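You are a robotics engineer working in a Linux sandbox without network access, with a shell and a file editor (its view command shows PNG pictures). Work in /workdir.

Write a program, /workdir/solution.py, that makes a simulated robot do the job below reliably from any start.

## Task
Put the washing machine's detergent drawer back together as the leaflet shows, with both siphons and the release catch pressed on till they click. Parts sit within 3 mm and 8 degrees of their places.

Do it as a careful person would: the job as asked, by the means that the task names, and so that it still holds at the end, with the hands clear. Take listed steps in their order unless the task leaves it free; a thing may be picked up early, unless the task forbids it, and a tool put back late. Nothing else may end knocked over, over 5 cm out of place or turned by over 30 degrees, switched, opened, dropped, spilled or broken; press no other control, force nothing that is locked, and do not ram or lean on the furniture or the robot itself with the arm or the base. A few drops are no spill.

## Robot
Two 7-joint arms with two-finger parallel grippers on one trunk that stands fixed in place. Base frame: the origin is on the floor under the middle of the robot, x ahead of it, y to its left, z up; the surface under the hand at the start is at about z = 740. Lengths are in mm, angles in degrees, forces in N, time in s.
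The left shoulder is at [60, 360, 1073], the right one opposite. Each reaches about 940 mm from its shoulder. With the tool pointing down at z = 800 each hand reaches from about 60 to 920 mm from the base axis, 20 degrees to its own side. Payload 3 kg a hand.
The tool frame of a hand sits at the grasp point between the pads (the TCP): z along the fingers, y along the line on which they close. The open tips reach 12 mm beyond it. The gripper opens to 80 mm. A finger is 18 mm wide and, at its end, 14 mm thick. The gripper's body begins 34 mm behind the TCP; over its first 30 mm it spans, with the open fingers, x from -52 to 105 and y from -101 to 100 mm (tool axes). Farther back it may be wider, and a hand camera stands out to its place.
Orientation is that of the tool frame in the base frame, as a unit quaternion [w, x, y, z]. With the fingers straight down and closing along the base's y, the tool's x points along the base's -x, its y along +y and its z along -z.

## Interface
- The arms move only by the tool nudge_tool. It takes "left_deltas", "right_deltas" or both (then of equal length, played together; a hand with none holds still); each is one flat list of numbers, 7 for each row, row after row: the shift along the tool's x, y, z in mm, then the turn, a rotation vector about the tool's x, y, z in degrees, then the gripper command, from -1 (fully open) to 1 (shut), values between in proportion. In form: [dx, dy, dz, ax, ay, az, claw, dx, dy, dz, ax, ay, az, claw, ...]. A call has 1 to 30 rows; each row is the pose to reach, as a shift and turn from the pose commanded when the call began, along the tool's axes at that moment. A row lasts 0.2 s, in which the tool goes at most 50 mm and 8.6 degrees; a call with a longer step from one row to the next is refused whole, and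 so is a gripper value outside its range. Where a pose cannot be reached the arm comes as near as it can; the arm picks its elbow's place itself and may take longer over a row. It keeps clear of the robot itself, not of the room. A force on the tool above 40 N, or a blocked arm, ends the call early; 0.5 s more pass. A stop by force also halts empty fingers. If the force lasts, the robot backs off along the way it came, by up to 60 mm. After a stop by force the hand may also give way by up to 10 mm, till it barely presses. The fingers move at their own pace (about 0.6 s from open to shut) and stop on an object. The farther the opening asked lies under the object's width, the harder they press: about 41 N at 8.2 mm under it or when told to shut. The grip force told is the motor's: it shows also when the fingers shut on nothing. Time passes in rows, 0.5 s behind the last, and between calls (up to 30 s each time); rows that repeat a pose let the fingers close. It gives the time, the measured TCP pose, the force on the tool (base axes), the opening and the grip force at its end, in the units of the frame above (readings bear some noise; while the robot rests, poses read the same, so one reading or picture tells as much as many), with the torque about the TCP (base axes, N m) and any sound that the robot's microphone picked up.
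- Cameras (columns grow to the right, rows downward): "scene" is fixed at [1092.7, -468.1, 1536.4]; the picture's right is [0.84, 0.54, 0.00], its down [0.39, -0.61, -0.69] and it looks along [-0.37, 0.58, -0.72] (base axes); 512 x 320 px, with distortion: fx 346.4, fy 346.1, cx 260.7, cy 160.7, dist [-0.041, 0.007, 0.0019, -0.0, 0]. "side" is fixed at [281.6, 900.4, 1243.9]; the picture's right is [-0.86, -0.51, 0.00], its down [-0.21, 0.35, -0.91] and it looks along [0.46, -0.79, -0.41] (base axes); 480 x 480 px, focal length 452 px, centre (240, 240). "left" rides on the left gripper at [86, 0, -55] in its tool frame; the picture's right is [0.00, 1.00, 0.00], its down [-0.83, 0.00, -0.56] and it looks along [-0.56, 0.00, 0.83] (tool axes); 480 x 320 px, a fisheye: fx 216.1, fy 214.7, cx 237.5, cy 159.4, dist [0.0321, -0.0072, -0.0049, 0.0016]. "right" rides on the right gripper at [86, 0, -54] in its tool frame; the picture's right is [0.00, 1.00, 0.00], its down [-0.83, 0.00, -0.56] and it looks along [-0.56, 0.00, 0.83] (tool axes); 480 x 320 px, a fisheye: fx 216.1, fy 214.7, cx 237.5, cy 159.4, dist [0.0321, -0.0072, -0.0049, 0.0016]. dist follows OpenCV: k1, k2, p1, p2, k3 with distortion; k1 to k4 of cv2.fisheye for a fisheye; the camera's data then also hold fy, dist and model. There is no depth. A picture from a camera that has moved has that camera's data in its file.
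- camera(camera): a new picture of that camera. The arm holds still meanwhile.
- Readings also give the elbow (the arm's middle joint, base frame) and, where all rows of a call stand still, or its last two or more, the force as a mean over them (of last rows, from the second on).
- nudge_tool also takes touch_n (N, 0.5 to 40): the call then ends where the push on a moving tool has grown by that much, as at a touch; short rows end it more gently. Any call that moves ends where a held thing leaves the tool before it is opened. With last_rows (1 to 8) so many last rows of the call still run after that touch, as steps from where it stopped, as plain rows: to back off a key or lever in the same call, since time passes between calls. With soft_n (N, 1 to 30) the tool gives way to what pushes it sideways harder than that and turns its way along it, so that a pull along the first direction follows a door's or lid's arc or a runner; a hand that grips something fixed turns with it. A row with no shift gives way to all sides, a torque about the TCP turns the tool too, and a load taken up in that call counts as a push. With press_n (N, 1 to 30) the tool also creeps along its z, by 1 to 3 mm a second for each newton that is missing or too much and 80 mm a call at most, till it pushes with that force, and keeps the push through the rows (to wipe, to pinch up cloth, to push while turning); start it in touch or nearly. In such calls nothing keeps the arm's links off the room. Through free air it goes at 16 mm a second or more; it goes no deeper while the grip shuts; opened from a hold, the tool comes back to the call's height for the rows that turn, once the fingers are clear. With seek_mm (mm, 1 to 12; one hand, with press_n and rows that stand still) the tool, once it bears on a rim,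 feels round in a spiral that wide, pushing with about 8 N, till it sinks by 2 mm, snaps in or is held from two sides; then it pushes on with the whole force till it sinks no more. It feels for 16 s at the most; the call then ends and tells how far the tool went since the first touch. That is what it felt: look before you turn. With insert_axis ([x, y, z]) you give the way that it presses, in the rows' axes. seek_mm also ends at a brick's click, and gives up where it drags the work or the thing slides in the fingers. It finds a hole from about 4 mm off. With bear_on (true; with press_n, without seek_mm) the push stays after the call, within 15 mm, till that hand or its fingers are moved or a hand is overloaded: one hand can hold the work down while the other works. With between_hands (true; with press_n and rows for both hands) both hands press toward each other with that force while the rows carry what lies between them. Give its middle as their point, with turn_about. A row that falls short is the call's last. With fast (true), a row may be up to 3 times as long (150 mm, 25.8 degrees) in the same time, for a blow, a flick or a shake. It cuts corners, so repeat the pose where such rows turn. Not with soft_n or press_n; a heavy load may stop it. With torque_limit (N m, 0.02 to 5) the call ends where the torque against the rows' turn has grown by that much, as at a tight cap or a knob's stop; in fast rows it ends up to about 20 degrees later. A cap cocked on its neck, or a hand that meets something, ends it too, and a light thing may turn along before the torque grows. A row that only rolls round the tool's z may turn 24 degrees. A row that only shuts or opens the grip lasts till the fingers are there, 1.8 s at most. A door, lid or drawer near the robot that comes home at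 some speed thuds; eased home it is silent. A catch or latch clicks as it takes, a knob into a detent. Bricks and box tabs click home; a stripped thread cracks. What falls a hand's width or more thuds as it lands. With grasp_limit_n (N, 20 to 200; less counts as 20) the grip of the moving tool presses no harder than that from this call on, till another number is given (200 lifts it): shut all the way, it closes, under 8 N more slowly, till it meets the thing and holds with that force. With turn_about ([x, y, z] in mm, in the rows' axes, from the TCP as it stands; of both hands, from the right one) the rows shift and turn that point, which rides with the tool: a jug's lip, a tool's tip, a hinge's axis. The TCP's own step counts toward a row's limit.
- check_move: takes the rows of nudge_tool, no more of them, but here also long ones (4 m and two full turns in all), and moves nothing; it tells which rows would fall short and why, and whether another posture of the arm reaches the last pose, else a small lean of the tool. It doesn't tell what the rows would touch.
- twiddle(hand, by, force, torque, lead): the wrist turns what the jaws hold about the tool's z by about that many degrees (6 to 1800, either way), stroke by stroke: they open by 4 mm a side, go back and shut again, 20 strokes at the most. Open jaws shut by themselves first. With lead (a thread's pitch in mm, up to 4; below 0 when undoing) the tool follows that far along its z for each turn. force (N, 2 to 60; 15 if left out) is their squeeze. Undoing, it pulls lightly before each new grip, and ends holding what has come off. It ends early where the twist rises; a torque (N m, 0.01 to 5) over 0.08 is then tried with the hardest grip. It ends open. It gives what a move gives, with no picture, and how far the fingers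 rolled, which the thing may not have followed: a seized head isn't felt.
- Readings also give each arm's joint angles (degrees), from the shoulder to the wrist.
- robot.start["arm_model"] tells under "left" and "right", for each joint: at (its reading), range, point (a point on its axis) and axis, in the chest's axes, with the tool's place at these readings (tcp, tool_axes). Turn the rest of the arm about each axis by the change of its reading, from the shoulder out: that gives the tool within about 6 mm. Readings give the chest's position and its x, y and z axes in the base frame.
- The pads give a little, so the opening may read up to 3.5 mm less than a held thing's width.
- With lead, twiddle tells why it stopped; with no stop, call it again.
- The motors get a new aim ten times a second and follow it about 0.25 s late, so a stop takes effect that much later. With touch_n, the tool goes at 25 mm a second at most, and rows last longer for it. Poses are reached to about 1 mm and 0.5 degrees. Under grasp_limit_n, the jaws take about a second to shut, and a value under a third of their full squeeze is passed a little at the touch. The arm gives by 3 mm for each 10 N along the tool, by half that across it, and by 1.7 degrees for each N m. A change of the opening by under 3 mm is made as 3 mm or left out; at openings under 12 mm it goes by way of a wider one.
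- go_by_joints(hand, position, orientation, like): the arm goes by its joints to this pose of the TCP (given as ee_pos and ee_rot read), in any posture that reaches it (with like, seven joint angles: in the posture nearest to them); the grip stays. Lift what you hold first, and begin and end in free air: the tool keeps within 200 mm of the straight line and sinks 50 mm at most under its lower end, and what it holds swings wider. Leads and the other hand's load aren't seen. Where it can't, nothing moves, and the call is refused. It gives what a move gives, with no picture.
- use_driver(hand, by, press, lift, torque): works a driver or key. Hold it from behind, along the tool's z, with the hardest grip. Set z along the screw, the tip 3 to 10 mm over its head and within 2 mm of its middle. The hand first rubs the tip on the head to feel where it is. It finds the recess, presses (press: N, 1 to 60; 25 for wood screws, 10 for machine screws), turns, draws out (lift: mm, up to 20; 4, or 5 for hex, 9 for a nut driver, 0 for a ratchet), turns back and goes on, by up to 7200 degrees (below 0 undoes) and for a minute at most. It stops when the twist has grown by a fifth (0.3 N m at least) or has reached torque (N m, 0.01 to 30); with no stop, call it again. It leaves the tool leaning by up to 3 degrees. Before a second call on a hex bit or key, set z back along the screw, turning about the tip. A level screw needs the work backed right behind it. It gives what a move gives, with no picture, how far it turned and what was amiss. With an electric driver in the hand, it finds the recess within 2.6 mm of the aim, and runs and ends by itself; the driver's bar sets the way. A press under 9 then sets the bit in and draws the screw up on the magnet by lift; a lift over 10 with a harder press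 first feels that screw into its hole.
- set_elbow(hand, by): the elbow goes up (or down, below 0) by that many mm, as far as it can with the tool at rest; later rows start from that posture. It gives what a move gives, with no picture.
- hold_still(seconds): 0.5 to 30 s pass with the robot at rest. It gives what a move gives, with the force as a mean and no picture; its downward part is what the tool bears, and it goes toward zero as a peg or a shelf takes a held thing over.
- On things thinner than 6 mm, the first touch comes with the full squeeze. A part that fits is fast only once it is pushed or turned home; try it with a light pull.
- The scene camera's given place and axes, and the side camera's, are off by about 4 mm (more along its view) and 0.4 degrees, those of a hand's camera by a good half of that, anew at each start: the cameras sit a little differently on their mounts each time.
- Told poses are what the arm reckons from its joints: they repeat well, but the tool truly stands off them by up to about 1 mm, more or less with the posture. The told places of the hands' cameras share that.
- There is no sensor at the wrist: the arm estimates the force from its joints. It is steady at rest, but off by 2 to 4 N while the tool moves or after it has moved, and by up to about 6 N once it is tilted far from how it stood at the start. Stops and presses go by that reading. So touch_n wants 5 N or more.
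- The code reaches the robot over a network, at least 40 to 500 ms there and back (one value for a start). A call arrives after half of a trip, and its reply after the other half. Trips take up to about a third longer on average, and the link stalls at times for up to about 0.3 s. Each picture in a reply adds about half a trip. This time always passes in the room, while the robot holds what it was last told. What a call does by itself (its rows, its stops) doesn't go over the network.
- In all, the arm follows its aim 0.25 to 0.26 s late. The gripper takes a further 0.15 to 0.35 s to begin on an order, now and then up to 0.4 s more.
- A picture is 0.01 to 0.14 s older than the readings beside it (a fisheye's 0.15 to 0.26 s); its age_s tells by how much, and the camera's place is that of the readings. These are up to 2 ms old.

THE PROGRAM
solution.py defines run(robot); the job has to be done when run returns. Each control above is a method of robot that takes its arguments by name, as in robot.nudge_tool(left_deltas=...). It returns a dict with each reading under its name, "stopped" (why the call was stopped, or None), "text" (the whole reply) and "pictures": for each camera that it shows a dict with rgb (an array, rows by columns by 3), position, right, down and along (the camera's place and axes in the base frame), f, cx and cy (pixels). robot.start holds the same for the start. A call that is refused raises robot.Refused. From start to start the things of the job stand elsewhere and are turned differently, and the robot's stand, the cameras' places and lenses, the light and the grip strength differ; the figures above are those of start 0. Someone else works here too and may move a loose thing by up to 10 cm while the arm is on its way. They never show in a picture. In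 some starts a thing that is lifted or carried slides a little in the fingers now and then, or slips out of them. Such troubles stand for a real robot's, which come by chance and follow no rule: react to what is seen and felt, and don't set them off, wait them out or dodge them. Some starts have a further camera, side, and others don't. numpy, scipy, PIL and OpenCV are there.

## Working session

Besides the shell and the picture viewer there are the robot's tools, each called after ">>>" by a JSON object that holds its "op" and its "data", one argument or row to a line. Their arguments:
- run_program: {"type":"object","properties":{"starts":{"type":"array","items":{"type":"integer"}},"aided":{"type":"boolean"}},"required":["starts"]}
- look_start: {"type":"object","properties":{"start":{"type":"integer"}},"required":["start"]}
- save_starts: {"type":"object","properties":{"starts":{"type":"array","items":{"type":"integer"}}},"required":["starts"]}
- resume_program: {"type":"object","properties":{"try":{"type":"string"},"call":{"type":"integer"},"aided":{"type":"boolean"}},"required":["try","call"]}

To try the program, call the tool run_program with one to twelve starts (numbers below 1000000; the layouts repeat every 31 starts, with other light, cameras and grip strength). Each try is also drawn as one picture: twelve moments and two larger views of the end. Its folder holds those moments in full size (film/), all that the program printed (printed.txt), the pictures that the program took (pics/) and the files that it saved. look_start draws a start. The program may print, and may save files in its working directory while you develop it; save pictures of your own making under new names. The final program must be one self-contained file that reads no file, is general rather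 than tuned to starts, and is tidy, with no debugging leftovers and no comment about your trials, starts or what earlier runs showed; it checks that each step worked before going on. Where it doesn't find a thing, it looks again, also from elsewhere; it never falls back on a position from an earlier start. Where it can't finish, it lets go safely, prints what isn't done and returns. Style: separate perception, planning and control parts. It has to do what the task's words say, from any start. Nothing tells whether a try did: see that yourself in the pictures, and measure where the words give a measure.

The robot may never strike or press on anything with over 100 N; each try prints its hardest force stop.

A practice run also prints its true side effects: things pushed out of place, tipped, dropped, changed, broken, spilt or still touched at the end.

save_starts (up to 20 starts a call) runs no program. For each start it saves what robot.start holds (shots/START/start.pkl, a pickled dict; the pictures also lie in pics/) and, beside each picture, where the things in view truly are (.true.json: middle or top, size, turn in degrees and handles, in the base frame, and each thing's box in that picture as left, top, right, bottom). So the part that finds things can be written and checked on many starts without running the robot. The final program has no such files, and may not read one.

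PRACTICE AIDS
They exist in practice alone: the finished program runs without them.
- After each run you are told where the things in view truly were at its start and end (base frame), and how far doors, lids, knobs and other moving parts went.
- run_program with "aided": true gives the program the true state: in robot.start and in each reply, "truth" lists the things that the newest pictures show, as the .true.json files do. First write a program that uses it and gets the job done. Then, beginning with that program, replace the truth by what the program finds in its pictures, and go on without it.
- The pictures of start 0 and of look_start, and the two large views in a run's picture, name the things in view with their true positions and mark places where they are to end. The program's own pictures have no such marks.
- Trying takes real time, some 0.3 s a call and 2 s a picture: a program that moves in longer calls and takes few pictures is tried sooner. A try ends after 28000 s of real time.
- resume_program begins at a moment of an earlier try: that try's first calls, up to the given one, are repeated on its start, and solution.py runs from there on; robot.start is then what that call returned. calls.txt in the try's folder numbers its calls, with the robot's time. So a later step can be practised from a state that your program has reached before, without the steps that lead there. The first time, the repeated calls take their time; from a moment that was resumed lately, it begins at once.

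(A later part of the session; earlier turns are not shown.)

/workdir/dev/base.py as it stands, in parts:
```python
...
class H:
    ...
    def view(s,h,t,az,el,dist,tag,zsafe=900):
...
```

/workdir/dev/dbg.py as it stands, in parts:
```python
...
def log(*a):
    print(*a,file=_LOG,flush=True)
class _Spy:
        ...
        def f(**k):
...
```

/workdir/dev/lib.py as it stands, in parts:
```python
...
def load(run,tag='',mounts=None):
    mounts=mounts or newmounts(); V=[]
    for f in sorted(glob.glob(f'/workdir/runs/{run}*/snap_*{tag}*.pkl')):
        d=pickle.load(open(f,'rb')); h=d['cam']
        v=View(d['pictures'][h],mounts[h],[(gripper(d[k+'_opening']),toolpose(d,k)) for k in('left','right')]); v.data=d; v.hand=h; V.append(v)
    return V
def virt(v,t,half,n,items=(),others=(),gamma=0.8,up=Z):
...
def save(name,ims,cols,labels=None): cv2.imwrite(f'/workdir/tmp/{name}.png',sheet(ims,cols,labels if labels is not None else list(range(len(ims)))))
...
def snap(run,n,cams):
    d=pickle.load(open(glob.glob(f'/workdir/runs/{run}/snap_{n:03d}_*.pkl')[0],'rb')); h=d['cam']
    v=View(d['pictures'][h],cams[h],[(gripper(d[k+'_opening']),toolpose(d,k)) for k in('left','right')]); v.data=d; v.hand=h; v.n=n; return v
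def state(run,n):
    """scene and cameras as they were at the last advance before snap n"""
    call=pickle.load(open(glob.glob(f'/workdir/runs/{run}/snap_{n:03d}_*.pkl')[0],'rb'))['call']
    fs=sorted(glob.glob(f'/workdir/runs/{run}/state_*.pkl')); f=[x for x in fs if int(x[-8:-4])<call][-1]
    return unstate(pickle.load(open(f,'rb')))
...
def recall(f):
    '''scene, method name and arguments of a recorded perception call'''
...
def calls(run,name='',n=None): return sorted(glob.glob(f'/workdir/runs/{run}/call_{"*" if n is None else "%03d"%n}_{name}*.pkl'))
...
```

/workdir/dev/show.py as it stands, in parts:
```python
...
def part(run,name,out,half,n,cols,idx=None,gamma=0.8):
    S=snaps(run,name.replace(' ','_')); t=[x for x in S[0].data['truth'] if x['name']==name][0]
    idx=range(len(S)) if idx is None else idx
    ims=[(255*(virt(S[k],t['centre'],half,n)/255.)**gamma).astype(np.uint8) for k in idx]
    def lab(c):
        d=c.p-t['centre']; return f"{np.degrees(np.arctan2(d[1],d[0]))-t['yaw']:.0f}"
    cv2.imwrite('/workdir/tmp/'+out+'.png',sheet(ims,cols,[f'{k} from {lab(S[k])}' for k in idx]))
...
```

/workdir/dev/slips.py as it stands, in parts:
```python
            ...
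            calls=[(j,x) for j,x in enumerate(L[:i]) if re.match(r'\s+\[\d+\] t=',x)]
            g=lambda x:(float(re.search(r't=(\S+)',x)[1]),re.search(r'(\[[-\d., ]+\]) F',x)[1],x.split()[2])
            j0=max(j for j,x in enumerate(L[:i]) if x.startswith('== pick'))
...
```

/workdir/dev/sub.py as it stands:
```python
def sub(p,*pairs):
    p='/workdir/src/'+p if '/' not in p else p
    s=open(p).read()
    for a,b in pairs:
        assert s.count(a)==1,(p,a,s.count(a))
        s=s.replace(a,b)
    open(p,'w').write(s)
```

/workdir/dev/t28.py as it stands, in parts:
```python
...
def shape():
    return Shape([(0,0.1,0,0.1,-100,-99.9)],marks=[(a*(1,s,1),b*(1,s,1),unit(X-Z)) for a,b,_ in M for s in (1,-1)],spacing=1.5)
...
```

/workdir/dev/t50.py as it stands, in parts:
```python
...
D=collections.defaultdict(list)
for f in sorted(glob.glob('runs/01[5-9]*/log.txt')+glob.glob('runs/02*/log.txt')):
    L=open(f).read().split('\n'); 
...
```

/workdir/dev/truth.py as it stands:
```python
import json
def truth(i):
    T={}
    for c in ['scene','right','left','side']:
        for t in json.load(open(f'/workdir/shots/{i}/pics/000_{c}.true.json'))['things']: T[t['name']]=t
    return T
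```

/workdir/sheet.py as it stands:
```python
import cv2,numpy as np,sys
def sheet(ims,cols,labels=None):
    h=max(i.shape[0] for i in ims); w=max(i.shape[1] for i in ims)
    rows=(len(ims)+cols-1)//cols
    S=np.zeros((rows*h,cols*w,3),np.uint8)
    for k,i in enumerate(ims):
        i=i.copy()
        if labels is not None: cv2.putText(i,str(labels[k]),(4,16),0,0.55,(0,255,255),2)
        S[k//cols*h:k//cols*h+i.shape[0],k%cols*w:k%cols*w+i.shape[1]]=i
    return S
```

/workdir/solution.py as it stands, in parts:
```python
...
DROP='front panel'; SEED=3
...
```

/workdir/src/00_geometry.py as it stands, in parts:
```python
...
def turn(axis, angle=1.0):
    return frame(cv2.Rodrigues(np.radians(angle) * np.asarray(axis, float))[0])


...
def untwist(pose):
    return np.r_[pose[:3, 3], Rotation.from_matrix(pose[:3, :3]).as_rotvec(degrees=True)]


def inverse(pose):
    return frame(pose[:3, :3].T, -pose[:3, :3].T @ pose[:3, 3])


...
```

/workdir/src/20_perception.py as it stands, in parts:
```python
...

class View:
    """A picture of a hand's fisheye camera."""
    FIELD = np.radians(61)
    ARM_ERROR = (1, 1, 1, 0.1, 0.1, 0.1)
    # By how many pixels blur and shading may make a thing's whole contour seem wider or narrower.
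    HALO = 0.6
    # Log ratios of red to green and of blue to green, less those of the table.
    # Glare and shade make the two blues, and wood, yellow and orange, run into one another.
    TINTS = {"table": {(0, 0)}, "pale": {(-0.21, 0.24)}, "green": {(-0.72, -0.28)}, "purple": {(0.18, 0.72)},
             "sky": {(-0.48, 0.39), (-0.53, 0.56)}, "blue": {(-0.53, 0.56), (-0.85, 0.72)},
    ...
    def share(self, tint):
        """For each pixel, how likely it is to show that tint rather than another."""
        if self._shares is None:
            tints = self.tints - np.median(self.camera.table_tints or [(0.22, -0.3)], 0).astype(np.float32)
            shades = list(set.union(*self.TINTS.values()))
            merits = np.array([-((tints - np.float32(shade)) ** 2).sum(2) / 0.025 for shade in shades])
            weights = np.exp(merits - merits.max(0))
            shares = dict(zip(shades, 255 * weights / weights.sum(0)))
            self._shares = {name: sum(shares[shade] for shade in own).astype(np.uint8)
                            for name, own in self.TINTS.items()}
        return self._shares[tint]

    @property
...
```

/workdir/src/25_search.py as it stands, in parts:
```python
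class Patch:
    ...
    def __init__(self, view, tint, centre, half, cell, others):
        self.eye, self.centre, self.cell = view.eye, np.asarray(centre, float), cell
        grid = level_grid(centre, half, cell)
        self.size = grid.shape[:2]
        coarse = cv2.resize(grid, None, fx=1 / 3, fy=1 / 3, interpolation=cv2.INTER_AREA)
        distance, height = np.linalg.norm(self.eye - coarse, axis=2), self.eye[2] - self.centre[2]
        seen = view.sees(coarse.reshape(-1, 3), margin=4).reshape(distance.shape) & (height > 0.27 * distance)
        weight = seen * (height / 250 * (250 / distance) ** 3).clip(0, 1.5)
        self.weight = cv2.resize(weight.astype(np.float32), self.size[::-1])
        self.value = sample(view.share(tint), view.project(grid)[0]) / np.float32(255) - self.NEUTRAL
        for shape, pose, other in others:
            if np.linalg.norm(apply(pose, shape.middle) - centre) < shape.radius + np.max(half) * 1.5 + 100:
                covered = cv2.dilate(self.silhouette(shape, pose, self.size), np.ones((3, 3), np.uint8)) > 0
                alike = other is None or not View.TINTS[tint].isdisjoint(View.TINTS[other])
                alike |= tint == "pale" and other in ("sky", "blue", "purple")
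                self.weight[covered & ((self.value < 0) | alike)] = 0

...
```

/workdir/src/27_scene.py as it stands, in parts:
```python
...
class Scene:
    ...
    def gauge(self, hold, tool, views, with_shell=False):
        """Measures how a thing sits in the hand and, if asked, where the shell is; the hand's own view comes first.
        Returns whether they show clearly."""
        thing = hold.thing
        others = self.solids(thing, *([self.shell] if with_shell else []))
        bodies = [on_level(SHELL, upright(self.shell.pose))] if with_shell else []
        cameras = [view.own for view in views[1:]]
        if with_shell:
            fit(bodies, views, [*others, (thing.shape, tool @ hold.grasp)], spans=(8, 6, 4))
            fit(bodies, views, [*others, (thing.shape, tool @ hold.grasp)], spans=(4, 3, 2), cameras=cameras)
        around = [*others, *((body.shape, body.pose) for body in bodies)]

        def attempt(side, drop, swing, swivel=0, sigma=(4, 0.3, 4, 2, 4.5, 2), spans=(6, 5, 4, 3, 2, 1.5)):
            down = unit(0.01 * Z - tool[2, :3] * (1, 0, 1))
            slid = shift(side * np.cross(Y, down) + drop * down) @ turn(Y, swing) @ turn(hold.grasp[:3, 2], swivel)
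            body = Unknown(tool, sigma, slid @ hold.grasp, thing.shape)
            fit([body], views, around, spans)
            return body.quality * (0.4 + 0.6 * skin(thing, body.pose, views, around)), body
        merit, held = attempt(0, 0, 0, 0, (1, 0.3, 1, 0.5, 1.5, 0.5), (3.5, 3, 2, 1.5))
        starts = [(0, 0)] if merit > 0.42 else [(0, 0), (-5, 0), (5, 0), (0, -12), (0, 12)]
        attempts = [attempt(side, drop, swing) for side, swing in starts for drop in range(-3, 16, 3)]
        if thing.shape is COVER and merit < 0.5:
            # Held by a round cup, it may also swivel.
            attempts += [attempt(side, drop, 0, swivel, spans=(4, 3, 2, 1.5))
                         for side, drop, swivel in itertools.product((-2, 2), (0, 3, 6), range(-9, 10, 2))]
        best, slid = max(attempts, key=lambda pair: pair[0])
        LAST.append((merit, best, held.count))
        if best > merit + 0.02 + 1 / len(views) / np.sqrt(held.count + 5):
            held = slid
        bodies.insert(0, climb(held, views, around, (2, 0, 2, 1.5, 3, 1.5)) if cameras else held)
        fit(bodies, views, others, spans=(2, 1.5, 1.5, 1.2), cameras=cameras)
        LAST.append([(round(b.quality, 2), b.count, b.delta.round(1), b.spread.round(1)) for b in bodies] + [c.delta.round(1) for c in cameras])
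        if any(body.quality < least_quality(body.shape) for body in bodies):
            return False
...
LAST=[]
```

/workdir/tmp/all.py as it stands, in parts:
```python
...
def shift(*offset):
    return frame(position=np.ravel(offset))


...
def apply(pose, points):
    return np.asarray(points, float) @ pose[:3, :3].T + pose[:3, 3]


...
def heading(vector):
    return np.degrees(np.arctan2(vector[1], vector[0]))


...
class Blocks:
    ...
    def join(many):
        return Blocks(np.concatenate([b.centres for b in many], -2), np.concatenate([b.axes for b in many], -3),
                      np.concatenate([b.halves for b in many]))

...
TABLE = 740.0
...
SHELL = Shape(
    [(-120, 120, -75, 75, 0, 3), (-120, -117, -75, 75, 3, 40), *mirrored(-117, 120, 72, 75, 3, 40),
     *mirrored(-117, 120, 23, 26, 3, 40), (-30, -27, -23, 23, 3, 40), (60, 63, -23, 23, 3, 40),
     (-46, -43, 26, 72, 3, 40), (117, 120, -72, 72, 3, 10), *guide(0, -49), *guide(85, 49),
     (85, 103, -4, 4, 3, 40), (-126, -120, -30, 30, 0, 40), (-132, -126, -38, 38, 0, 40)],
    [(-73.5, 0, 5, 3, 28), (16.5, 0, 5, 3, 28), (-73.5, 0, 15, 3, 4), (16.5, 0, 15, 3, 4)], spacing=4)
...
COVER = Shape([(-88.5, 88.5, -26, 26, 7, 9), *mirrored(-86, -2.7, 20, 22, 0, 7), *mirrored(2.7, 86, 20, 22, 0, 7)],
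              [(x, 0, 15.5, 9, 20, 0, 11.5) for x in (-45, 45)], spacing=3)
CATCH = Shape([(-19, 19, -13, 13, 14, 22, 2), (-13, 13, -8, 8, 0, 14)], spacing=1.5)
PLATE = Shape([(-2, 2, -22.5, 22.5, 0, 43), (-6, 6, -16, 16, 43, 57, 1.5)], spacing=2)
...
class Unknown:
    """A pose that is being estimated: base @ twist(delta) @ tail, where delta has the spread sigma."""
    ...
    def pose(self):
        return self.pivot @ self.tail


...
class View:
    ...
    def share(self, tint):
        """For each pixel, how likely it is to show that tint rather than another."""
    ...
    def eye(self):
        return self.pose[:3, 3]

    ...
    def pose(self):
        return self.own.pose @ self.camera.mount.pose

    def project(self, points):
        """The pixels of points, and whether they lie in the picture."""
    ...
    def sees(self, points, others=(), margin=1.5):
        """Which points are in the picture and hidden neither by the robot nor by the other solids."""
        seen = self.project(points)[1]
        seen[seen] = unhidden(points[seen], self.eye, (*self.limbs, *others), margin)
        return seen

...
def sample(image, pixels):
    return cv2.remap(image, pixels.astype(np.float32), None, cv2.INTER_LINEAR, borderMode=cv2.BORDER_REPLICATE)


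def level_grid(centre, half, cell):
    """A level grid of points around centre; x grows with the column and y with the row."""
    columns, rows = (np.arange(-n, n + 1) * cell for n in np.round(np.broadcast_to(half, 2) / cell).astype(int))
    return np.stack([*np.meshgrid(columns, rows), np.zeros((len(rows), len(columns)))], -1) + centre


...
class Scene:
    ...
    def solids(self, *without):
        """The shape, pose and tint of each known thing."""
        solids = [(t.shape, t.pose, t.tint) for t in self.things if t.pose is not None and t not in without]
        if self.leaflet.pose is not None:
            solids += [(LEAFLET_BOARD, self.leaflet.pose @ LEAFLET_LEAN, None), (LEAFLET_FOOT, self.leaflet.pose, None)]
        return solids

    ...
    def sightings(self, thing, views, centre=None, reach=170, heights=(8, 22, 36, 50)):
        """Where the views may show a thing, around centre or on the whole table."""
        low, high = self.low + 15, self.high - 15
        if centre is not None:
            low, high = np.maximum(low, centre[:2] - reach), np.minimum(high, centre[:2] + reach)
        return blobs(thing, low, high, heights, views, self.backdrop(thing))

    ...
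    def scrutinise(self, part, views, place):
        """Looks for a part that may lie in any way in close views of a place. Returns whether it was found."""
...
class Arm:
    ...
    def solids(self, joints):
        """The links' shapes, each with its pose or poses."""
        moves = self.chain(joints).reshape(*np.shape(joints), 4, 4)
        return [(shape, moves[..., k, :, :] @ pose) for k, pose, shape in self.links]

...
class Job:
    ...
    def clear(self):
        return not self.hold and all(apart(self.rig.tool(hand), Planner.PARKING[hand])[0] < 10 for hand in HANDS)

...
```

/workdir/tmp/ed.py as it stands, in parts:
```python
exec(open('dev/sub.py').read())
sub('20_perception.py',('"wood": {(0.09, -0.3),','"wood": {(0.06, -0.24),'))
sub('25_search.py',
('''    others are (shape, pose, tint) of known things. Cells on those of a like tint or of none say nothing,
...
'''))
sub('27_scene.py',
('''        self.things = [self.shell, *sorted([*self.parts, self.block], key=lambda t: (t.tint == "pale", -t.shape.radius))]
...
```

View /workdir/tmp/a.png

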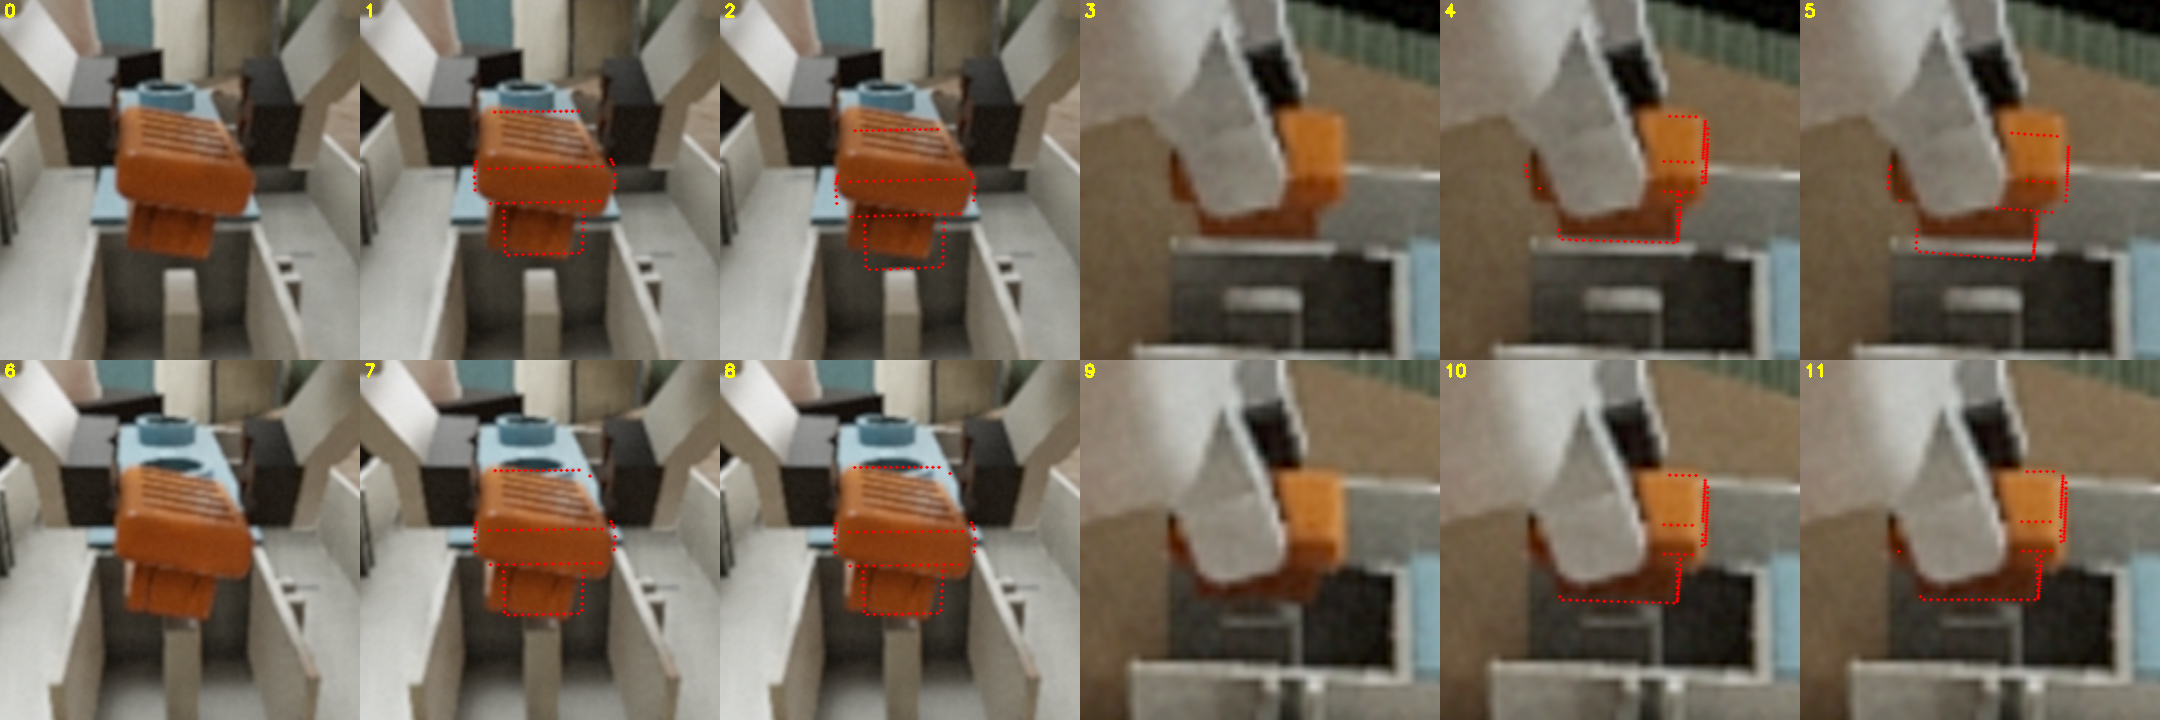

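```bash
cd /workdir && python - <<'E'
exec(open('dev/sub.py').read())
sub('27_scene.py',
('''        around = [*others, *((body.shape, body.pose) for body in bodies)]
''','''        around = [*others, *((body.shape, body.pose) for body in bodies)]
        # The cover may swivel on its round cup, and the catch may roll on its narrow rim.
        axis, most = (hold.grasp[:3, 2], 9) if thing.shape is COVER else (np.cross(Y, hold.grasp[:3, 2]), 18)
'''),
("turn(hold.grasp[:3, 2], swivel)","turn(axis, swivel)"),
('''        if thing.shape is COVER and merit < 0.5:
            # Held by a round cup, it may also swivel.
            attempts += [attempt(side, drop, 0, swivel, spans=(4, 3, 2, 1.5))
                         for side, drop, swivel in itertools.product((-2, 2), (0, 3, 6), range(-9, 10, 2))]
''','''        if thing.shape in (COVER, CATCH) and merit < 0.5:
            attempts += [attempt(side, drop, 0, swivel, spans=(4, 3, 2, 1.5))
                         for side, drop, swivel in itertools.product((-2, 2), (0, 3, 6), np.linspace(-most, most, 10))]
'''))
E
grep -n "^def turn" -A8 src/00_geometry.py
cat > dev/t77.py <<'E'
exec(open('/workdir/dev/lib.py').read())
from multiprocessing import Pool
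def mine(f):
    c=pickle.load(open(f,'rb')); return any(isinstance(x,str) and x=='release catch' for x in c['args'][0][1:3])
def one(f):
    sc,name,a=recall(f); LAST.clear(); hold,tool,V=a[:3]; g0=hold.grasp.copy()
    r=sc.gauge(*a[:3],with_shell=len(V)>1); T=V[0].truth.get('release catch')
    return f[14:38],r,np.round(LAST[0][:2],2),LAST[-1][0][0],untwist(hold.grasp@inverse(g0)),T and (hold.thing.middle-T['centre'],T['tilt'],round(float(np.degrees(np.arccos(hold.thing.pose[2,2])))))
fs=[f for f in calls('02[3-6]_*','gauge') if mine(f)]
with Pool(2) as p: R=p.map(one,fs,2)
print(len(R),np.percentile([r[3] for r in R],[0,5,50,100]))
for r in R:
    if r[2][0]<0.5 or np.abs(r[4]).max()>3: print(*r)
E
time python dev/t77.py
```

```text
37:def turn(axis, angle=1.0):
38-    return frame(cv2.Rodrigues(np.radians(angle) * np.asarray(axis, float))[0])
39-
40-
41-def twist(delta):
42-    """The pose for a shift and a rotation vector."""
43-    return shift(delta[:3]) @ turn(delta[3:])
44-
45-
97 [0.41 0.46 0.56 0.69]
023_start203/call_064_ga True [0.49 0.58] 0.61 [-0.32 -0.09  0.32 -3.18 -0.59 -3.09] None
023_start212/call_058_ga True [0.34 0.55] 0.57 [-8.12  0.11  9.07 -0.51 -2.89 -0.01] None
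023_start212/call_064_ga True [0.44 0.47] 0.46 [-1.11  0.1   0.87 -0.23 -1.75  0.1 ] None
023_start212/call_066_ga True [0.43 0.43] 0.46 [-0.25  0.06  0.27 -0.16 -0.12  0.1 ] None
023_start214/call_059_ga True [0.45 0.48] 0.58 [-0.07  0.18  0.08 -0.13 -0.95  0.01] None
023_start215/call_059_ga True [0.39 0.41] 0.49 [ 0.7  -0.02  0.45 -0.04 -0.93 -0.05] None
023_start215/call_061_ga True [0.37 0.44] 0.6 [-2.43  0.01  1.74 -1.84 -1.21 -1.46] None
023_start216/call_061_ga True [0.39 0.42] 0.45 [ 0.63  0.01  0.51 -0.1  -1.46  0.01] None
023_start216/call_063_ga True [0.4  0.43] 0.48 [ 0.06  0.03 -0.04 -0.07 -0.69 -0.04] None
023_start217/call_061_ga True [0.4 0.4] 0.41 [-0.59 -0.02  0.43  0.04 -0.23 -0.03] None
023_start217/call_063_ga True [0.47 0.48] 0.52 [-0.45 -0.03  0.94 -0.03 -1.32 -0.01] None
023_start219/call_071_ga True [0.46 0.58] 0.59 [ 0.08 -0.03  3.15  1.9  -2.11  0.84] None
023_start220/call_051_ga True [0.44 0.51] 0.56 [ 0.88 -0.07 -0.81 -2.14 -1.54 -0.27] None
023_start220/call_053_ga True [0.46 0.49] 0.5 [-0.13  0.1   0.11 -0.13 -0.34  0.05] None
023_start221/call_055_ga True [0.36 0.5 ] 0.58 [-0.81  0.04 -0.88 -0.88 -0.36  1.08] None
024_start224/call_058_ga True [0.4  0.48] 0.47 [-0.06  0.02  0.49  0.11  1.3  -0.02] None
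024_start225/call_057_ga True [0.44 0.46] 0.48 [ 0.28  0.13  0.17 -0.25  0.27  0.15] None
024_start228/call_053_ga True [0.48 0.48] 0.49 [-0.18  0.13  0.04 -0.09 -0.43  0.01] None
024_start230/call_057_ga True [0.49 0.49] 0.53 [-0.23  0.02  0.18 -0.03  0.19  0.1 ] None
024_start231/call_059_ga True [0.39 0.41] 0.46 [-0.42  0.13  0.39 -0.09 -0.46  0.1 ] None
024_start231/call_061_ga True [0.38 0.41] 0.45 [-0.33 -0.27  0.38  0.21 -0.92 -0.28] None
024_start234/call_059_ga True [0.2  0.53] 0.59 [ 2.72  0.16  6.51 -0.31 -2.1   0.5 ] None
024_start265/call_061_ga True [0.47 0.57] 0.62 [-0.02 -0.08  0.42 -3.46 -1.63 -3.36] None
025_start233/call_050_ga True [0.31 0.62] 0.62 [ 1.86  0.04  0.57  0.57 -2.09  1.92] None
025_start235/call_062_ga True [0.45 0.45] 0.55 [-1.06  0.07  0.53 -0.06 -0.71  0.06] None
025_start235/call_064_ga True [0.39 0.41] 0.47 [-0.08  0.12  0.58 -0.14 -1.84  0.15] None
025_start236/call_055_ga True [0.49 0.5 ] 0.54 [ 0.33 -0.09 -0.2  -0.07 -1.83 -0.07] None
025_start238/call_070_ga True [0.45 0.48] 0.5 [-0.34  0.3   0.26 -0.27 -1.37  0.24] None
025_start240/call_061_ga True [0.3  0.58] 0.57 [-5.77 -0.11  7.66  0.36 -1.24  0.32] None
025_start242/call_058_ga True [0.39 0.51] 0.52 [ 0.21 -0.12  0.4  -5.72 -0.5   1.69] None
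025_start242/call_060_ga True [0.43 0.52] 0.57 [ 0.46 -0.36  0.71 -4.01 -0.45  0.6 ] None
025_start243/call_061_ga True [0.38 0.46] 0.49 [ 0.01  0.02  0.24 -0.15  0.09  0.1 ] None
025_start243/call_066_ga True [0.44 0.47] 0.45 [-0.27 -0.03  0.67 -0.07 -0.33 -0.06] None
025_start243/call_068_ga True [0.45 0.49] 0.48 [-0.22 -0.04  0.01 -0.03 -0.85  0.01] None
025_start296/call_082_ga True [0.27 0.62] 0.68 [-1.9   0.06  4.37  0.25 -1.04 -0.23] None
026_start238/call_055_ga True [0.43 0.45] 0.48 [-0.51  0.1   0.18 -0.02 -1.9   0.05] (array([-1.04,  1.25, -0.8 ]), 0, 2)
026_start238/call_057_ga True [0.44 0.45] 0.49 [-0.16  0.2   0.34 -0.13 -0.2   0.14] (array([-1.14,  0.71, -1.36]), 2, 0)
026_start302/call_062_ga True [0.38 0.54] 0.56 [-7.47 -0.07  9.31  0.48 -2.36 -0.03] (array([-7.78, 12.35, -4.95]), 0, 2)
026_start302/call_068_ga True [0.48 0.49] 0.53 [-0.41 -0.09  0.62  0.07 -0.9  -0.1 ] (array([ 0.86, -0.6 , -1.23]), 0, 1)
026_start303/call_063_ga True [0.49 0.52] 0.51 [-0.88 -0.24  0.48  0.11 -1.75 -0.22] (array([ 0.59,  1.13, -0.94]), 0, 2)
026_start303/call_065_ga True [0.47 0.47] 0.5 [-0.31  0.07  0.65 -0.01 -0.1   0.  ] (array([ 1.17,  1.58, -1.71]), 1, 1)
026_start304/call_058_ga True [0.33 0.46] 0.5 [-0.82 -0.07  0.93 -6.95  0.45  1.91] (array([-1.74,  1.15, -0.44]), 12, 7)
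026_start304/call_060_ga True [0.31 0.4 ] 0.47 [ 0.49 -0.07  0.05 -6.53 -1.37  0.11] (array([-1.44,  1.38, -0.73]), 12, 7)
026_start304/call_066_ga False [0.46 0.53] 0.59 [-0.  0.  0.  0.  0.  0.] (array([-0.78,  0.98, -0.24]), 0, 0)
026_start305/call_066_ga True [0.35 0.46] 0.53 [-0.31 -0.07  1.38 -0.11 -1.08  0.34] (array([-0.69,  0.03,  0.04]), 110, 111)
026_start305/call_068_ga True [0.17 0.46] 0.54 [ 0.38 -0.17  3.75 -1.62  0.94 -1.64] (array([-0.6 , -1.33, -1.15]), 1, 2)
026_start305/call_070_ga True [0.48 0.48] 0.56 [-0.27  0.03  0.43 -0.12 -0.04  0.06] (array([-0.04, -1.71, -1.38]), 1, 0)
real	2m46.200s
user	5m19.841s
sys	0m1.379s
```

```bash
cd /workdir && python - <<'E'
exec(open('dev/sub.py').read())
sub('27_scene.py',
('''            slid = shift(side * np.cross(Y, down) + drop * down) @ turn(Y, swing) @ turn(axis, swivel)
            body = Unknown(tool, sigma, slid @ hold.grasp, thing.shape)
''','''            slid = shift(side * np.cross(Y, down) + drop * down) @ turn(Y, swing)
            turned = shift(10 * Z) @ turn(axis, swivel) @ shift(-10 * Z)
            body = Unknown(tool, sigma, slid @ turned @ hold.grasp, thing.shape)
'''))
E
sed -i "s/if r\[2\]\[0\]<0.5 or np.abs(r\[4\]).max()>3/if r[3]<0.44 or np.abs(r[4][[3,5]]).max()>2/" dev/t77.py; python dev/t77.py
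cat > dev/t78.py <<'E'
exec(open('/workdir/dev/lib.py').read())
for f in calls('024_start296','gauge'):
    sc,name,a=recall(f); LAST.clear(); hold,tool,V=a[:3]; g0=hold.grasp.copy()
    if hold.thing.name=='cover': print(f[-20:],sc.gauge(*a[:3],with_shell=len(V)>1),np.round(LAST[0][:2],2),LAST[-1][0][0],untwist(hold.grasp@inverse(g0)))
E
python dev/t78.py
```

```text
97 [0.41 0.46 0.56 0.69]
023_start203/call_064_ga True [0.49 0.51] 0.63 [-0.32  0.07  0.33 -1.82 -0.5  -2.48] None
023_start215/call_061_ga True [0.37 0.44] 0.6 [-2.47 -0.23  1.77 -2.2  -1.28 -1.22] None
023_start217/call_061_ga True [0.4  0.39] 0.41 [-0.59 -0.02  0.43  0.04 -0.23 -0.03] None
025_start242/call_058_ga True [0.39 0.55] 0.58 [-0.45 -1.67  0.54 -8.64  0.88  3.61] None
025_start242/call_060_ga True [0.43 0.52] 0.6 [ 0.44 -0.82  1.42 -5.97  1.89  0.54] None
026_start304/call_058_ga True [0.33 0.51] 0.58 [ -0.65  -2.36   1.23 -12.21   0.22   2.72] (array([-1.26,  1.49, -0.47]), 12, 12)
026_start304/call_060_ga True [0.31 0.5 ] 0.59 [  0.68  -2.3    1.14 -13.66  -1.39   2.04] (array([-1.64,  1.37, -1.4 ]), 12, 14)
026_start305/call_068_ga True [0.17 0.45] 0.54 [ 0.4  -0.4   3.74 -2.01  0.89 -1.2 ] (array([-0.71, -1.29, -1.15]), 1, 3)
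ll_063_gauge_073.pkl True [0.24 0.42] 0.53 [ 0.21  0.14  1.68  0.19  0.28 -2.99]
ll_065_gauge_074.pkl True [0.38 0.45] 0.53 [ 2.72 -0.18  0.28  0.05 -0.22 -1.52]
```

```bash
cd /workdir && cat > dev/t79.py <<'E'
exec(open('/workdir/dev/lib.py').read())
def surf(shape,pose,n=3000,rng=np.random.default_rng(0)):
    P=[]
    for b in shape.boxes:
        lo,hi=np.array(b[0:6:2]),np.array(b[1:6:2]); s=hi-lo
        for ax in range(3):
            o=[k for k in range(3) if k!=ax]
            if min(s[o])<8: continue
            for side,e in ((lo,-0.3),(hi,0.3)):
                p=rng.uniform(lo+2.5*(np.arange(3)!=ax),hi-2.5*(np.arange(3)!=ax),(int(np.prod(s[o])/12),3)); p[:,ax]=side[ax]+e; P.append(p)
    return apply(pose,np.vstack(P))
def feats(v,p,others):
    p=p[v.sees(p,others,0)]; px=v.project(p[None])[0]
    if not len(p): return np.zeros((0,3))
    lum=np.log(cv2.GaussianBlur(v.rgb.astype(np.float32)/255,(0,0),0.6)[...,1]+0.03)
    return np.c_[sample(v.tints,px)[0]-np.median(v.camera.table_tints,0),sample(lum,px)[0]]
for run in sorted(glob.glob('runs/02[56]_*')):
    run=run[5:]
    fs=[f for f in calls(run,'sits') if pickle.load(open(f,'rb'))['args'][0][1]=='sieve']
    if not fs: continue
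    sc,name,a=recall(fs[-1]); S=sc.solids(); out=[]
    for v in a[2][:3]:
        g=level_grid((700,0,TABLE+.5),(250,450),8).reshape(-1,3)
        t=np.median(feats(v,g,S),0); s=feats(v,surf(PLATE,a[0].pose),S); h=feats(v,surf(SHELL,sc.shell.pose),S)
        if len(s)>20: out.append(f'sv {np.median(s[:,:2],0)} L{np.percentile(s[:,2]-t[2],[25,75])} sh {np.median(h[:,:2],0)} L{np.percentile(h[:,2]-t[2],[10,25,50])}')
    print(run[4:],' | '.join(out[:2]))
E
python dev/t79.py
```

```text
start232 sv [-0.23  0.26] L[-0.23  0.  ] sh [-0.17  0.19] L[-0.75 -0.43 -0.21] | sv [-0.22  0.25] L[-0.82 -0.32] sh [-0.23  0.23] L[-0.38 -0.02  0.2 ]
start233 sv [-0.19  0.24] L[-0.5   0.32] sh [-0.23  0.26] L[0.08 0.33 0.49] | sv [-0.23  0.27] L[-1.12 -0.57] sh [-0.24  0.27] L[-0.53 -0.14  0.07]
start235 sv [-0.21  0.26] L[-0.91 -0.54] sh [-0.2   0.23] L[-0.47 -0.26  0.06] | sv [-0.16  0.2 ] L[-0.83 -0.23] sh [-0.21  0.24] L[-0.94 -0.59 -0.04]
start236 sv [-0.22  0.27] L[-1.   -0.54] sh [-0.24  0.28] L[-0.17  0.14  0.33] | sv [-0.23  0.28] L[-0.02  0.12] sh [-0.24  0.27] L[-0.15  0.05  0.29]
start237 sv [-0.2   0.22] L[-1.18 -0.37] sh [-0.15  0.16] L[-0.57 -0.3  -0.03] | sv [-0.09  0.16] L[-1.03 -0.39] sh [-0.17  0.17] L[-0.5  -0.2   0.22]
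start238 sv [-0.2   0.26] L[-0.21  0.09] sh [-0.21  0.23] L[-0.37 -0.03  0.43] | sv [-0.22  0.27] L[-0.34  0.21] sh [-0.16  0.19] L[-0.13  0.1   0.31]
start239 sv [-0.22  0.28] L[-0.53  0.34] sh [-0.16  0.17] L[-0.2  -0.02  0.15] | sv [-0.18  0.24] L[-1.01 -0.41] sh [-0.21  0.23] L[-0.18  0.15  0.33]
start240 sv [-0.2   0.24] L[-0.92 -0.31] sh [-0.23  0.25] L[-0.45 -0.21  0.07] | sv [-0.19  0.26] L[-0.54 -0.12] sh [-0.23  0.26] L[-0.25  0.04  0.36]
start241 sv [-0.19  0.19] L[-0.69 -0.18] sh [-0.2   0.21] L[-0.55 -0.25  0.15] | sv [-0.2   0.25] L[-0.86 -0.27] sh [-0.2   0.23] L[-0.19  0.23  0.5 ]
start242 sv [-0.19  0.25] L[-0.45 -0.1 ] sh [-0.19  0.22] L[-0.16  0.06  0.23] | sv [-0.15  0.21] L[-0.69 -0.02] sh [-0.19  0.23] L[-0.68 -0.18  0.28]
start243 sv [-0.2   0.21] L[-1.32 -0.41] sh [-0.15  0.17] L[-0.51 -0.3  -0.07] | sv [-0.19  0.24] L[0.22 0.74] sh [-0.17  0.2 ] L[-0.11  0.13  0.41]
start296 sv [-0.21  0.26] L[-0.02  0.24] sh [-0.2   0.21] L[-0.63 -0.26 -0.02] | sv [-0.18  0.23] L[-0.91 -0.42] sh [-0.18  0.23] L[-0.43 -0.19  0.19]
start238 sv [-0.22  0.28] L[-0.78 -0.33] sh [-0.2   0.22] L[-0.16  0.19  0.37] | sv [-0.17  0.2 ] L[-1.19 -0.09] sh [-0.19  0.21] L[-0.82 -0.48 -0.07]
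start301 sv [-0.17  0.22] L[-0.91 -0.58] sh [-0.2   0.21] L[-0.21  0.09  0.41] | sv [-0.2   0.26] L[-0.52  0.21] sh [-0.14  0.15] L[-0.36 -0.17  0.04]
start302 sv [-0.2   0.24] L[-0.69 -0.14] sh [-0.22  0.24] L[-0.51 -0.21  0.05] | sv [-0.23  0.27] L[-0.27  0.01] sh [-0.22  0.24] L[-0.1   0.11  0.36]
start303 sv [-0.18  0.22] L[-0.46 -0.06] sh [-0.19  0.22] L[-0.42 -0.11  0.27] | sv [-0.18  0.24] L[-1.07 -0.42] sh [-0.19  0.22] L[-0.07  0.26  0.51]
start304 sv [-0.24  0.29] L[-0.75 -0.04] sh [-0.16  0.18] L[-0.52 -0.29 -0.12] | sv [-0.21  0.25] L[-0.66 -0.34] sh [-0.23  0.25] L[-0.33 -0.06  0.22]
start305 sv [-0.22  0.25] L[-1.37 -0.55] sh [-0.19  0.23] L[-0.44 -0.17  0.13] | sv [-0.18  0.24] L[0.24 0.71] sh [-0.19  0.22] L[-0.24  0.05  0.36]
start307 sv [-0.22  0.27] L[0.07 0.27] sh [-0.21  0.25] L[-0.24 -0.07  0.13] | sv [-0.24  0.26] L[-1.71 -0.86] sh [-0.17  0.2 ] L[-0.8  -0.52 -0.33]
```

```bash
cd /workdir && cat > dev/t80.py <<'E'
exec(open('/workdir/dev/lib.py').read())
import re
n=0
for f in sorted(glob.glob('runs/01[6-9]_*/log.txt')+glob.glob('runs/02*/log.txt')):
    L=open(f).read().split('\n'); run=f.split('/')[1]; n+=1
    for i,l in enumerate(L):
        m=re.match(r'!! SETBACK the (.*) slipped out',l)
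        if not m or any('## DROP' in x for x in L[i-5:i]) or m[1]=='shell': continue
        c=[x for x in L[:i] if x.startswith('  [') and ' F ' in x][-1]; k=int(c[3:c.index(']')])
        pos=eval(re.findall(r'(\[[-\d., ]+\]) F ',c)[0]); step=[x for x in L[:i] if x.startswith('== ')][-1].split()[1]
        st=[s for s in sorted(glob.glob(f'runs/{run}/state_*')) if int(s[-8:-4])>=k]
        if not st: continue
        s=pickle.load(open(st[0],'rb')); S=s['poses']['shell']; rel=apply(inverse(S),pos)
        fo=next((x for x in L[i:] if x.startswith('-- scrutinise ('+m[1]) and '-> True' in x),None)
        at=apply(inverse(S),[float(x) for x in re.findall(r'\[([-\d.]+) ([-\d.]+) ([-\d.]+) y',fo)[0]]) if fo else np.full(3,np.nan)
        ins=lambda p: 'IN ' if abs(p[0])<125 and abs(p[1])<78 else '   '
        print(run,f'{m[1]:14s}{step:10s}',ins(rel),rel.round(),'->',ins(at),at.round())
print(n,'runs')
E
python dev/t80.py > tmp/t80.txt; wc -l tmp/t80.txt; grep "IN \|nan\|runs" tmp/t80.txt; awk '{print $2,$3}' tmp/t80.txt | sort | uniq -c
```

```text
80 tmp/t80.txt
016_start74 cover         insert         [-188. -273.  117.] ->     [nan nan nan]
016_start76 basket        insert         [ 377. -109.  140.] ->     [nan nan nan]
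016_start76 front panel   insert         [-358.  413.  135.] ->     [nan nan nan]
016_start77 green siphon  put_down       [-52. 191. 127.] ->     [nan nan nan]
016_start77 basket        insert         [484. 193. 149.] ->     [nan nan nan]
016_start77 front panel   put_down       [-355.  206.  128.] ->     [nan nan nan]
016_start78 front panel   insert         [  52. -427.  133.] ->     [nan nan nan]
016_start78 front panel   insert         [ -91. -233.  158.] ->     [nan nan nan]
016_start80 blue siphon   insert         [-49. 198. 130.] ->     [nan nan nan]
016_start80 blue siphon   insert     IN  [-73.  -2. 130.] ->     [nan nan nan]
016_start80 gate          insert     IN  [ -7. -55. 179.] ->     [nan nan nan]
016_start82 green siphon  put_down       [-292. -345.  114.] ->     [nan nan nan]
016_start82 release catch insert         [ -34. -429.  114.] ->     [nan nan nan]
016_start82 gate          insert         [108. 182. 125.] ->     [nan nan nan]
016_start85 gate          push_home  IN  [ -9. -54.  71.] ->     [nan nan nan]
017_start91 cover         insert     IN  [-47. -53. 126.] ->     [  15. -130.   21.]
017_start93 sieve         insert     IN  [ 84.  39. 177.] ->     [ 83. 158.  56.]
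019_start100 blue siphon   insert     IN  [-51.  57. 127.] ->     [ 27. 118.   9.]
026_start306 sieve         hand_over  IN  [-29. -53. 216.] ->     [nan nan nan]
110 runs
     11 basket insert
      1 basket put_down
     11 blue siphon
     10 cover insert
     14 front panel
      6 gate insert
      1 gate push_home
      2 gate put_down
     12 green siphon
      4 release catch
      1 runs 
      1 sieve hand_over
      6 sieve insert
```

```bash
cd /workdir && cat > dev/t81.py <<'E'
exec(open('/workdir/dev/lib.py').read())
import time
def dark(v,axis,level=TABLE+20):
    H,W=v.rgb.shape[:2]; uv=(np.stack(np.meshgrid(np.arange(W),np.arange(H)),-1)-v.centre)/v.focal
    bent=np.linalg.norm(uv,axis=2,keepdims=True)+1e-9; ang=bent/np.polyval(v.lens,bent**2)
    rays=np.concatenate([uv/bent*np.sin(ang),np.cos(ang)],2)@v.pose[:3,:3].T
    P=v.eye+rays*(level-v.eye[2])/np.minimum(rays[...,2:],-0.1)
    L=np.log(v.lab[...,0]+5); pale=v.share('pale')
    M=np.where(pale>128,L,0).astype(np.float32)
    S=np.array([sample(M,v.project(P+k*axis)[0]) for k in range(-90,91,15)])
    ref=np.percentile(S,75,axis=0)
    return (pale*np.clip((ref-L-0.15)/0.2,0,1)).astype(np.uint8)
if __name__=='__main__':
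    run='026_start306'
    sc,cams=state(run,87)
    ims=[]
    for n in (87,88,98,99,104):
        v=snap(run,n,cams); ims.append(virt(v,(570,18,760),(130,110),400)); t=time.time(); d=dark(v,sc.shell.pose[:3,0]); print(time.time()-t)
        v.rgb=np.dstack([d]*3); ims.append(virt(v,(570,18,760),(130,110),400))
    save('a',ims[::2]+ims[1::2],5)
E
python dev/t81.py
```

```text
0.3179819583892822
0.33902788162231445
0.30110955238342285
0.3628401756286621
0.36547064781188965
```

View /workdir/tmp/a.png

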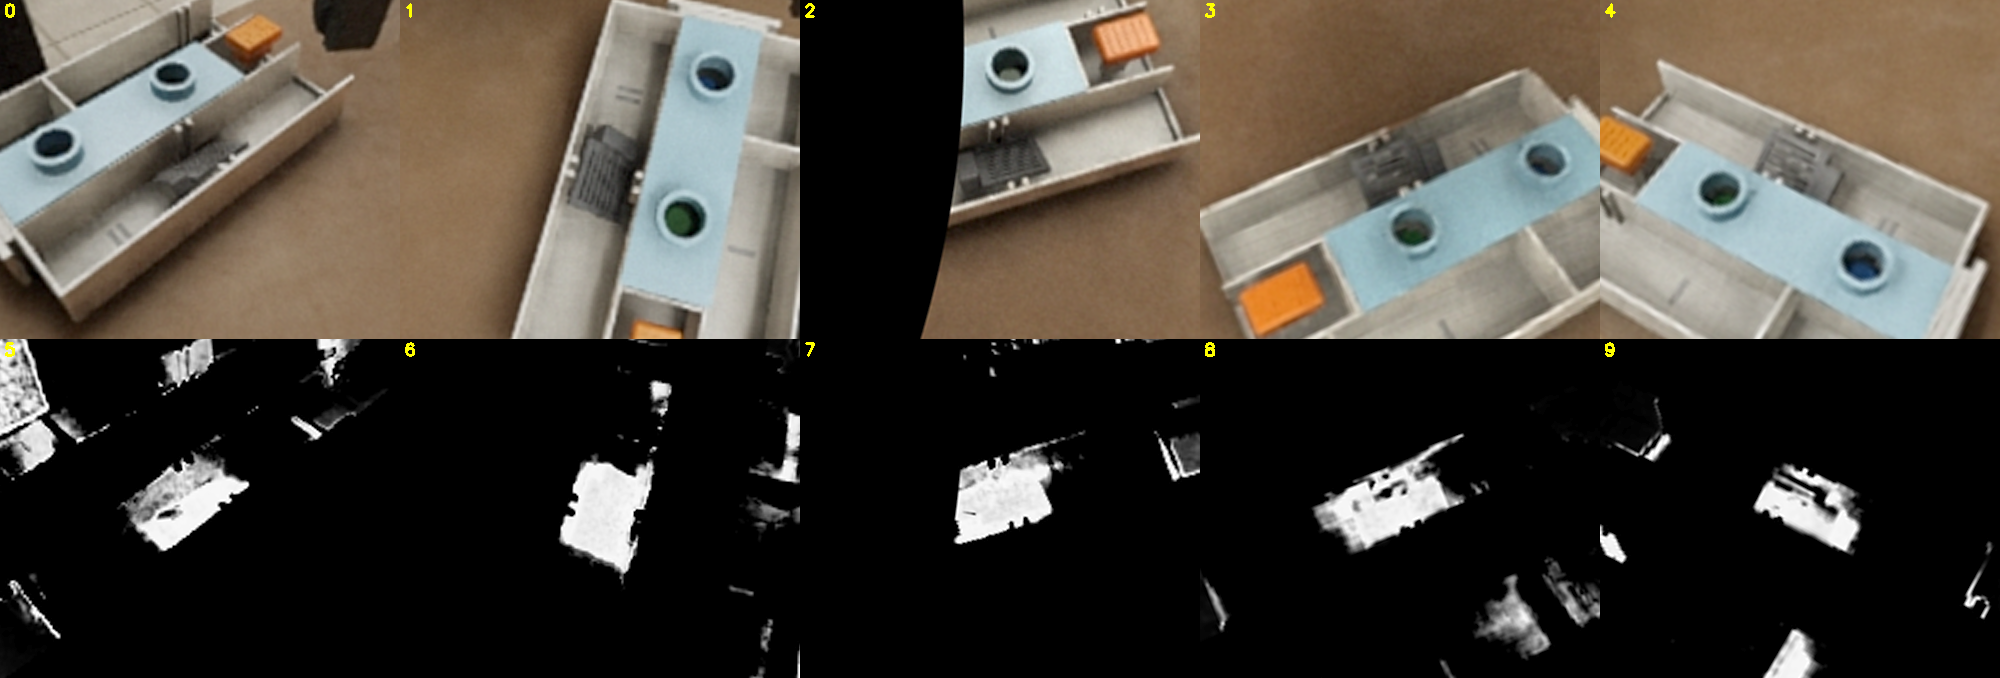

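```bash
cd /workdir && python - <<'E'
exec(open('dev/sub.py').read())
sub('20_perception.py',
('''class View:
    """A picture''','''@dataclass(frozen=True)
class Shade:
    """The tint of a pale thing in a paler channel with that heading: darker than what lies before and behind it."""
    heading: float


class View:
    """A picture'''),
('''        return self._shares[tint]
''','''        if tint not in self._shares:
            self._shares[tint] = self._darker(turn(Z, tint.heading)[:3, 0])
        return self._shares[tint]

    def _darker(self, axis):
        """For each pixel, how likely it is to be pale, and darker than the pale ones on a level line along the axis."""
        bent = (np.indices(self.rgb.shape[1::-1]).T - self.centre) / self.focal
        radius = np.linalg.norm(bent, axis=2, keepdims=True) + 1e-9
        angle = radius / np.polyval(self.lens, radius ** 2)
        rays = np.concatenate([bent / radius * np.sin(angle), np.cos(angle)], 2) @ self.pose[:3, :3].T
        points = self.eye + rays * (TABLE + 20 - self.eye[2]) / np.minimum(rays[..., 2:], -0.1)
        pale, light = self._shares["pale"], np.log(self.lab[..., 0] + 5)
        line = [sample(light * (pale > 128), self.project(points + step * axis)[0]) for step in range(-90, 91, 15)]
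        return (pale * np.clip((np.percentile(line, 75, axis=0) - light - 0.15) / 0.2, 0, 1)).astype(np.uint8)
'''))
sub('25_search.py',
('''        seen = view.sees(coarse.reshape(-1, 3), margin=4).reshape(distance.shape) & (height > 0.27 * distance)
''','''        seen = view.sees(coarse.reshape(-1, 3), margin=4).reshape(distance.shape) & (height > 0.27 * distance)
        if isinstance(tint, Shade):
            seen, others = seen & view.sees(coarse.reshape(-1, 3), others, 0).reshape(distance.shape), []
'''))
E
cat > dev/t82.py <<'E'
exec(open('/workdir/dev/lib.py').read())
from t75 import planner
import time
run='026_start306'
sc,cams=state(run,87); part=sc.by['sieve']; part.tint=Shade(heading(sc.shell.pose[:3,0]))
V=[snap(run,n,cams) for n in (87,88,98,99,104)]
pl=sc.sightings(part,V[:3],sc.shell.middle); print(pl)
ims=[]
for W in (V[:3],V[1:4],[V[0],V[3],V[4]]):
  for place in pl:
    LAST.clear(); t=time.time(); r=sc.scrutinise(part,W,place); print(r,[(round(g.evidence),round(g.contrast,2),round(g.edges,2),round(g.skin,2)) for g in LAST if isinstance(g,Guess)],r and part.middle,time.time()-t)
    if r: ims+=[virt(v,part.middle,50,300,[(PLATE,part.pose)],sc.solids(part)) for v in W]
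    part.pose=None
save('a',ims,6)
E
python dev/t82.py 2>&1 | sed 's/np.float..//g'
```

```text
[array([568.18,  14.47, 776.  ]), array([418.18,  98.47, 762.  ]), array([418.18,  32.47, 762.  ])]
True [(1713, (0.51), (0.26), (0.85)), (1946, (0.59), (0.43), (0.89)), (1916, (0.58), (0.36), (0.9)), (1945, (0.62), (0.33), (0.88))] [565.49  18.85 758.28] 12.748206615447998
False [(360, (0.21), (0.16), (0.43))] False 12.79841685295105
False [(241, (0.14), (0.15), (0.47))] False 13.332388639450073
True [(1553, (0.45), (0.28), (0.91)), (1881, (0.67), (0.45), (0.88)), (1847, (0.65), (0.32), (0.83)), (1916, (0.66), (0.34), (0.67))] [564.5   19.49 763.67] 15.47783088684082
False [(111, (0.2), (0.21), (0.35))] False 17.648136615753174
False [(123, (0.16), (0.12), (0.39))] False 15.840360641479492
True [(849, (0.52), (0.34), (0.89)), (849, (0.52), (0.34), (0.89)), (941, (0.42), (0.37), (0.71)), (987, (0.44), (0.37), (0.73))] [568.2   17.25 744.42] 16.933493852615356
False [(-275, (0.16), (0.27), (0.1))] False 18.313124656677246
True [(-502, (0.02), (0.23), (0.02)), (18, (0.27), (0.51), (0.57))] [453.25 -30.92 751.98] 17.9706928730011
```

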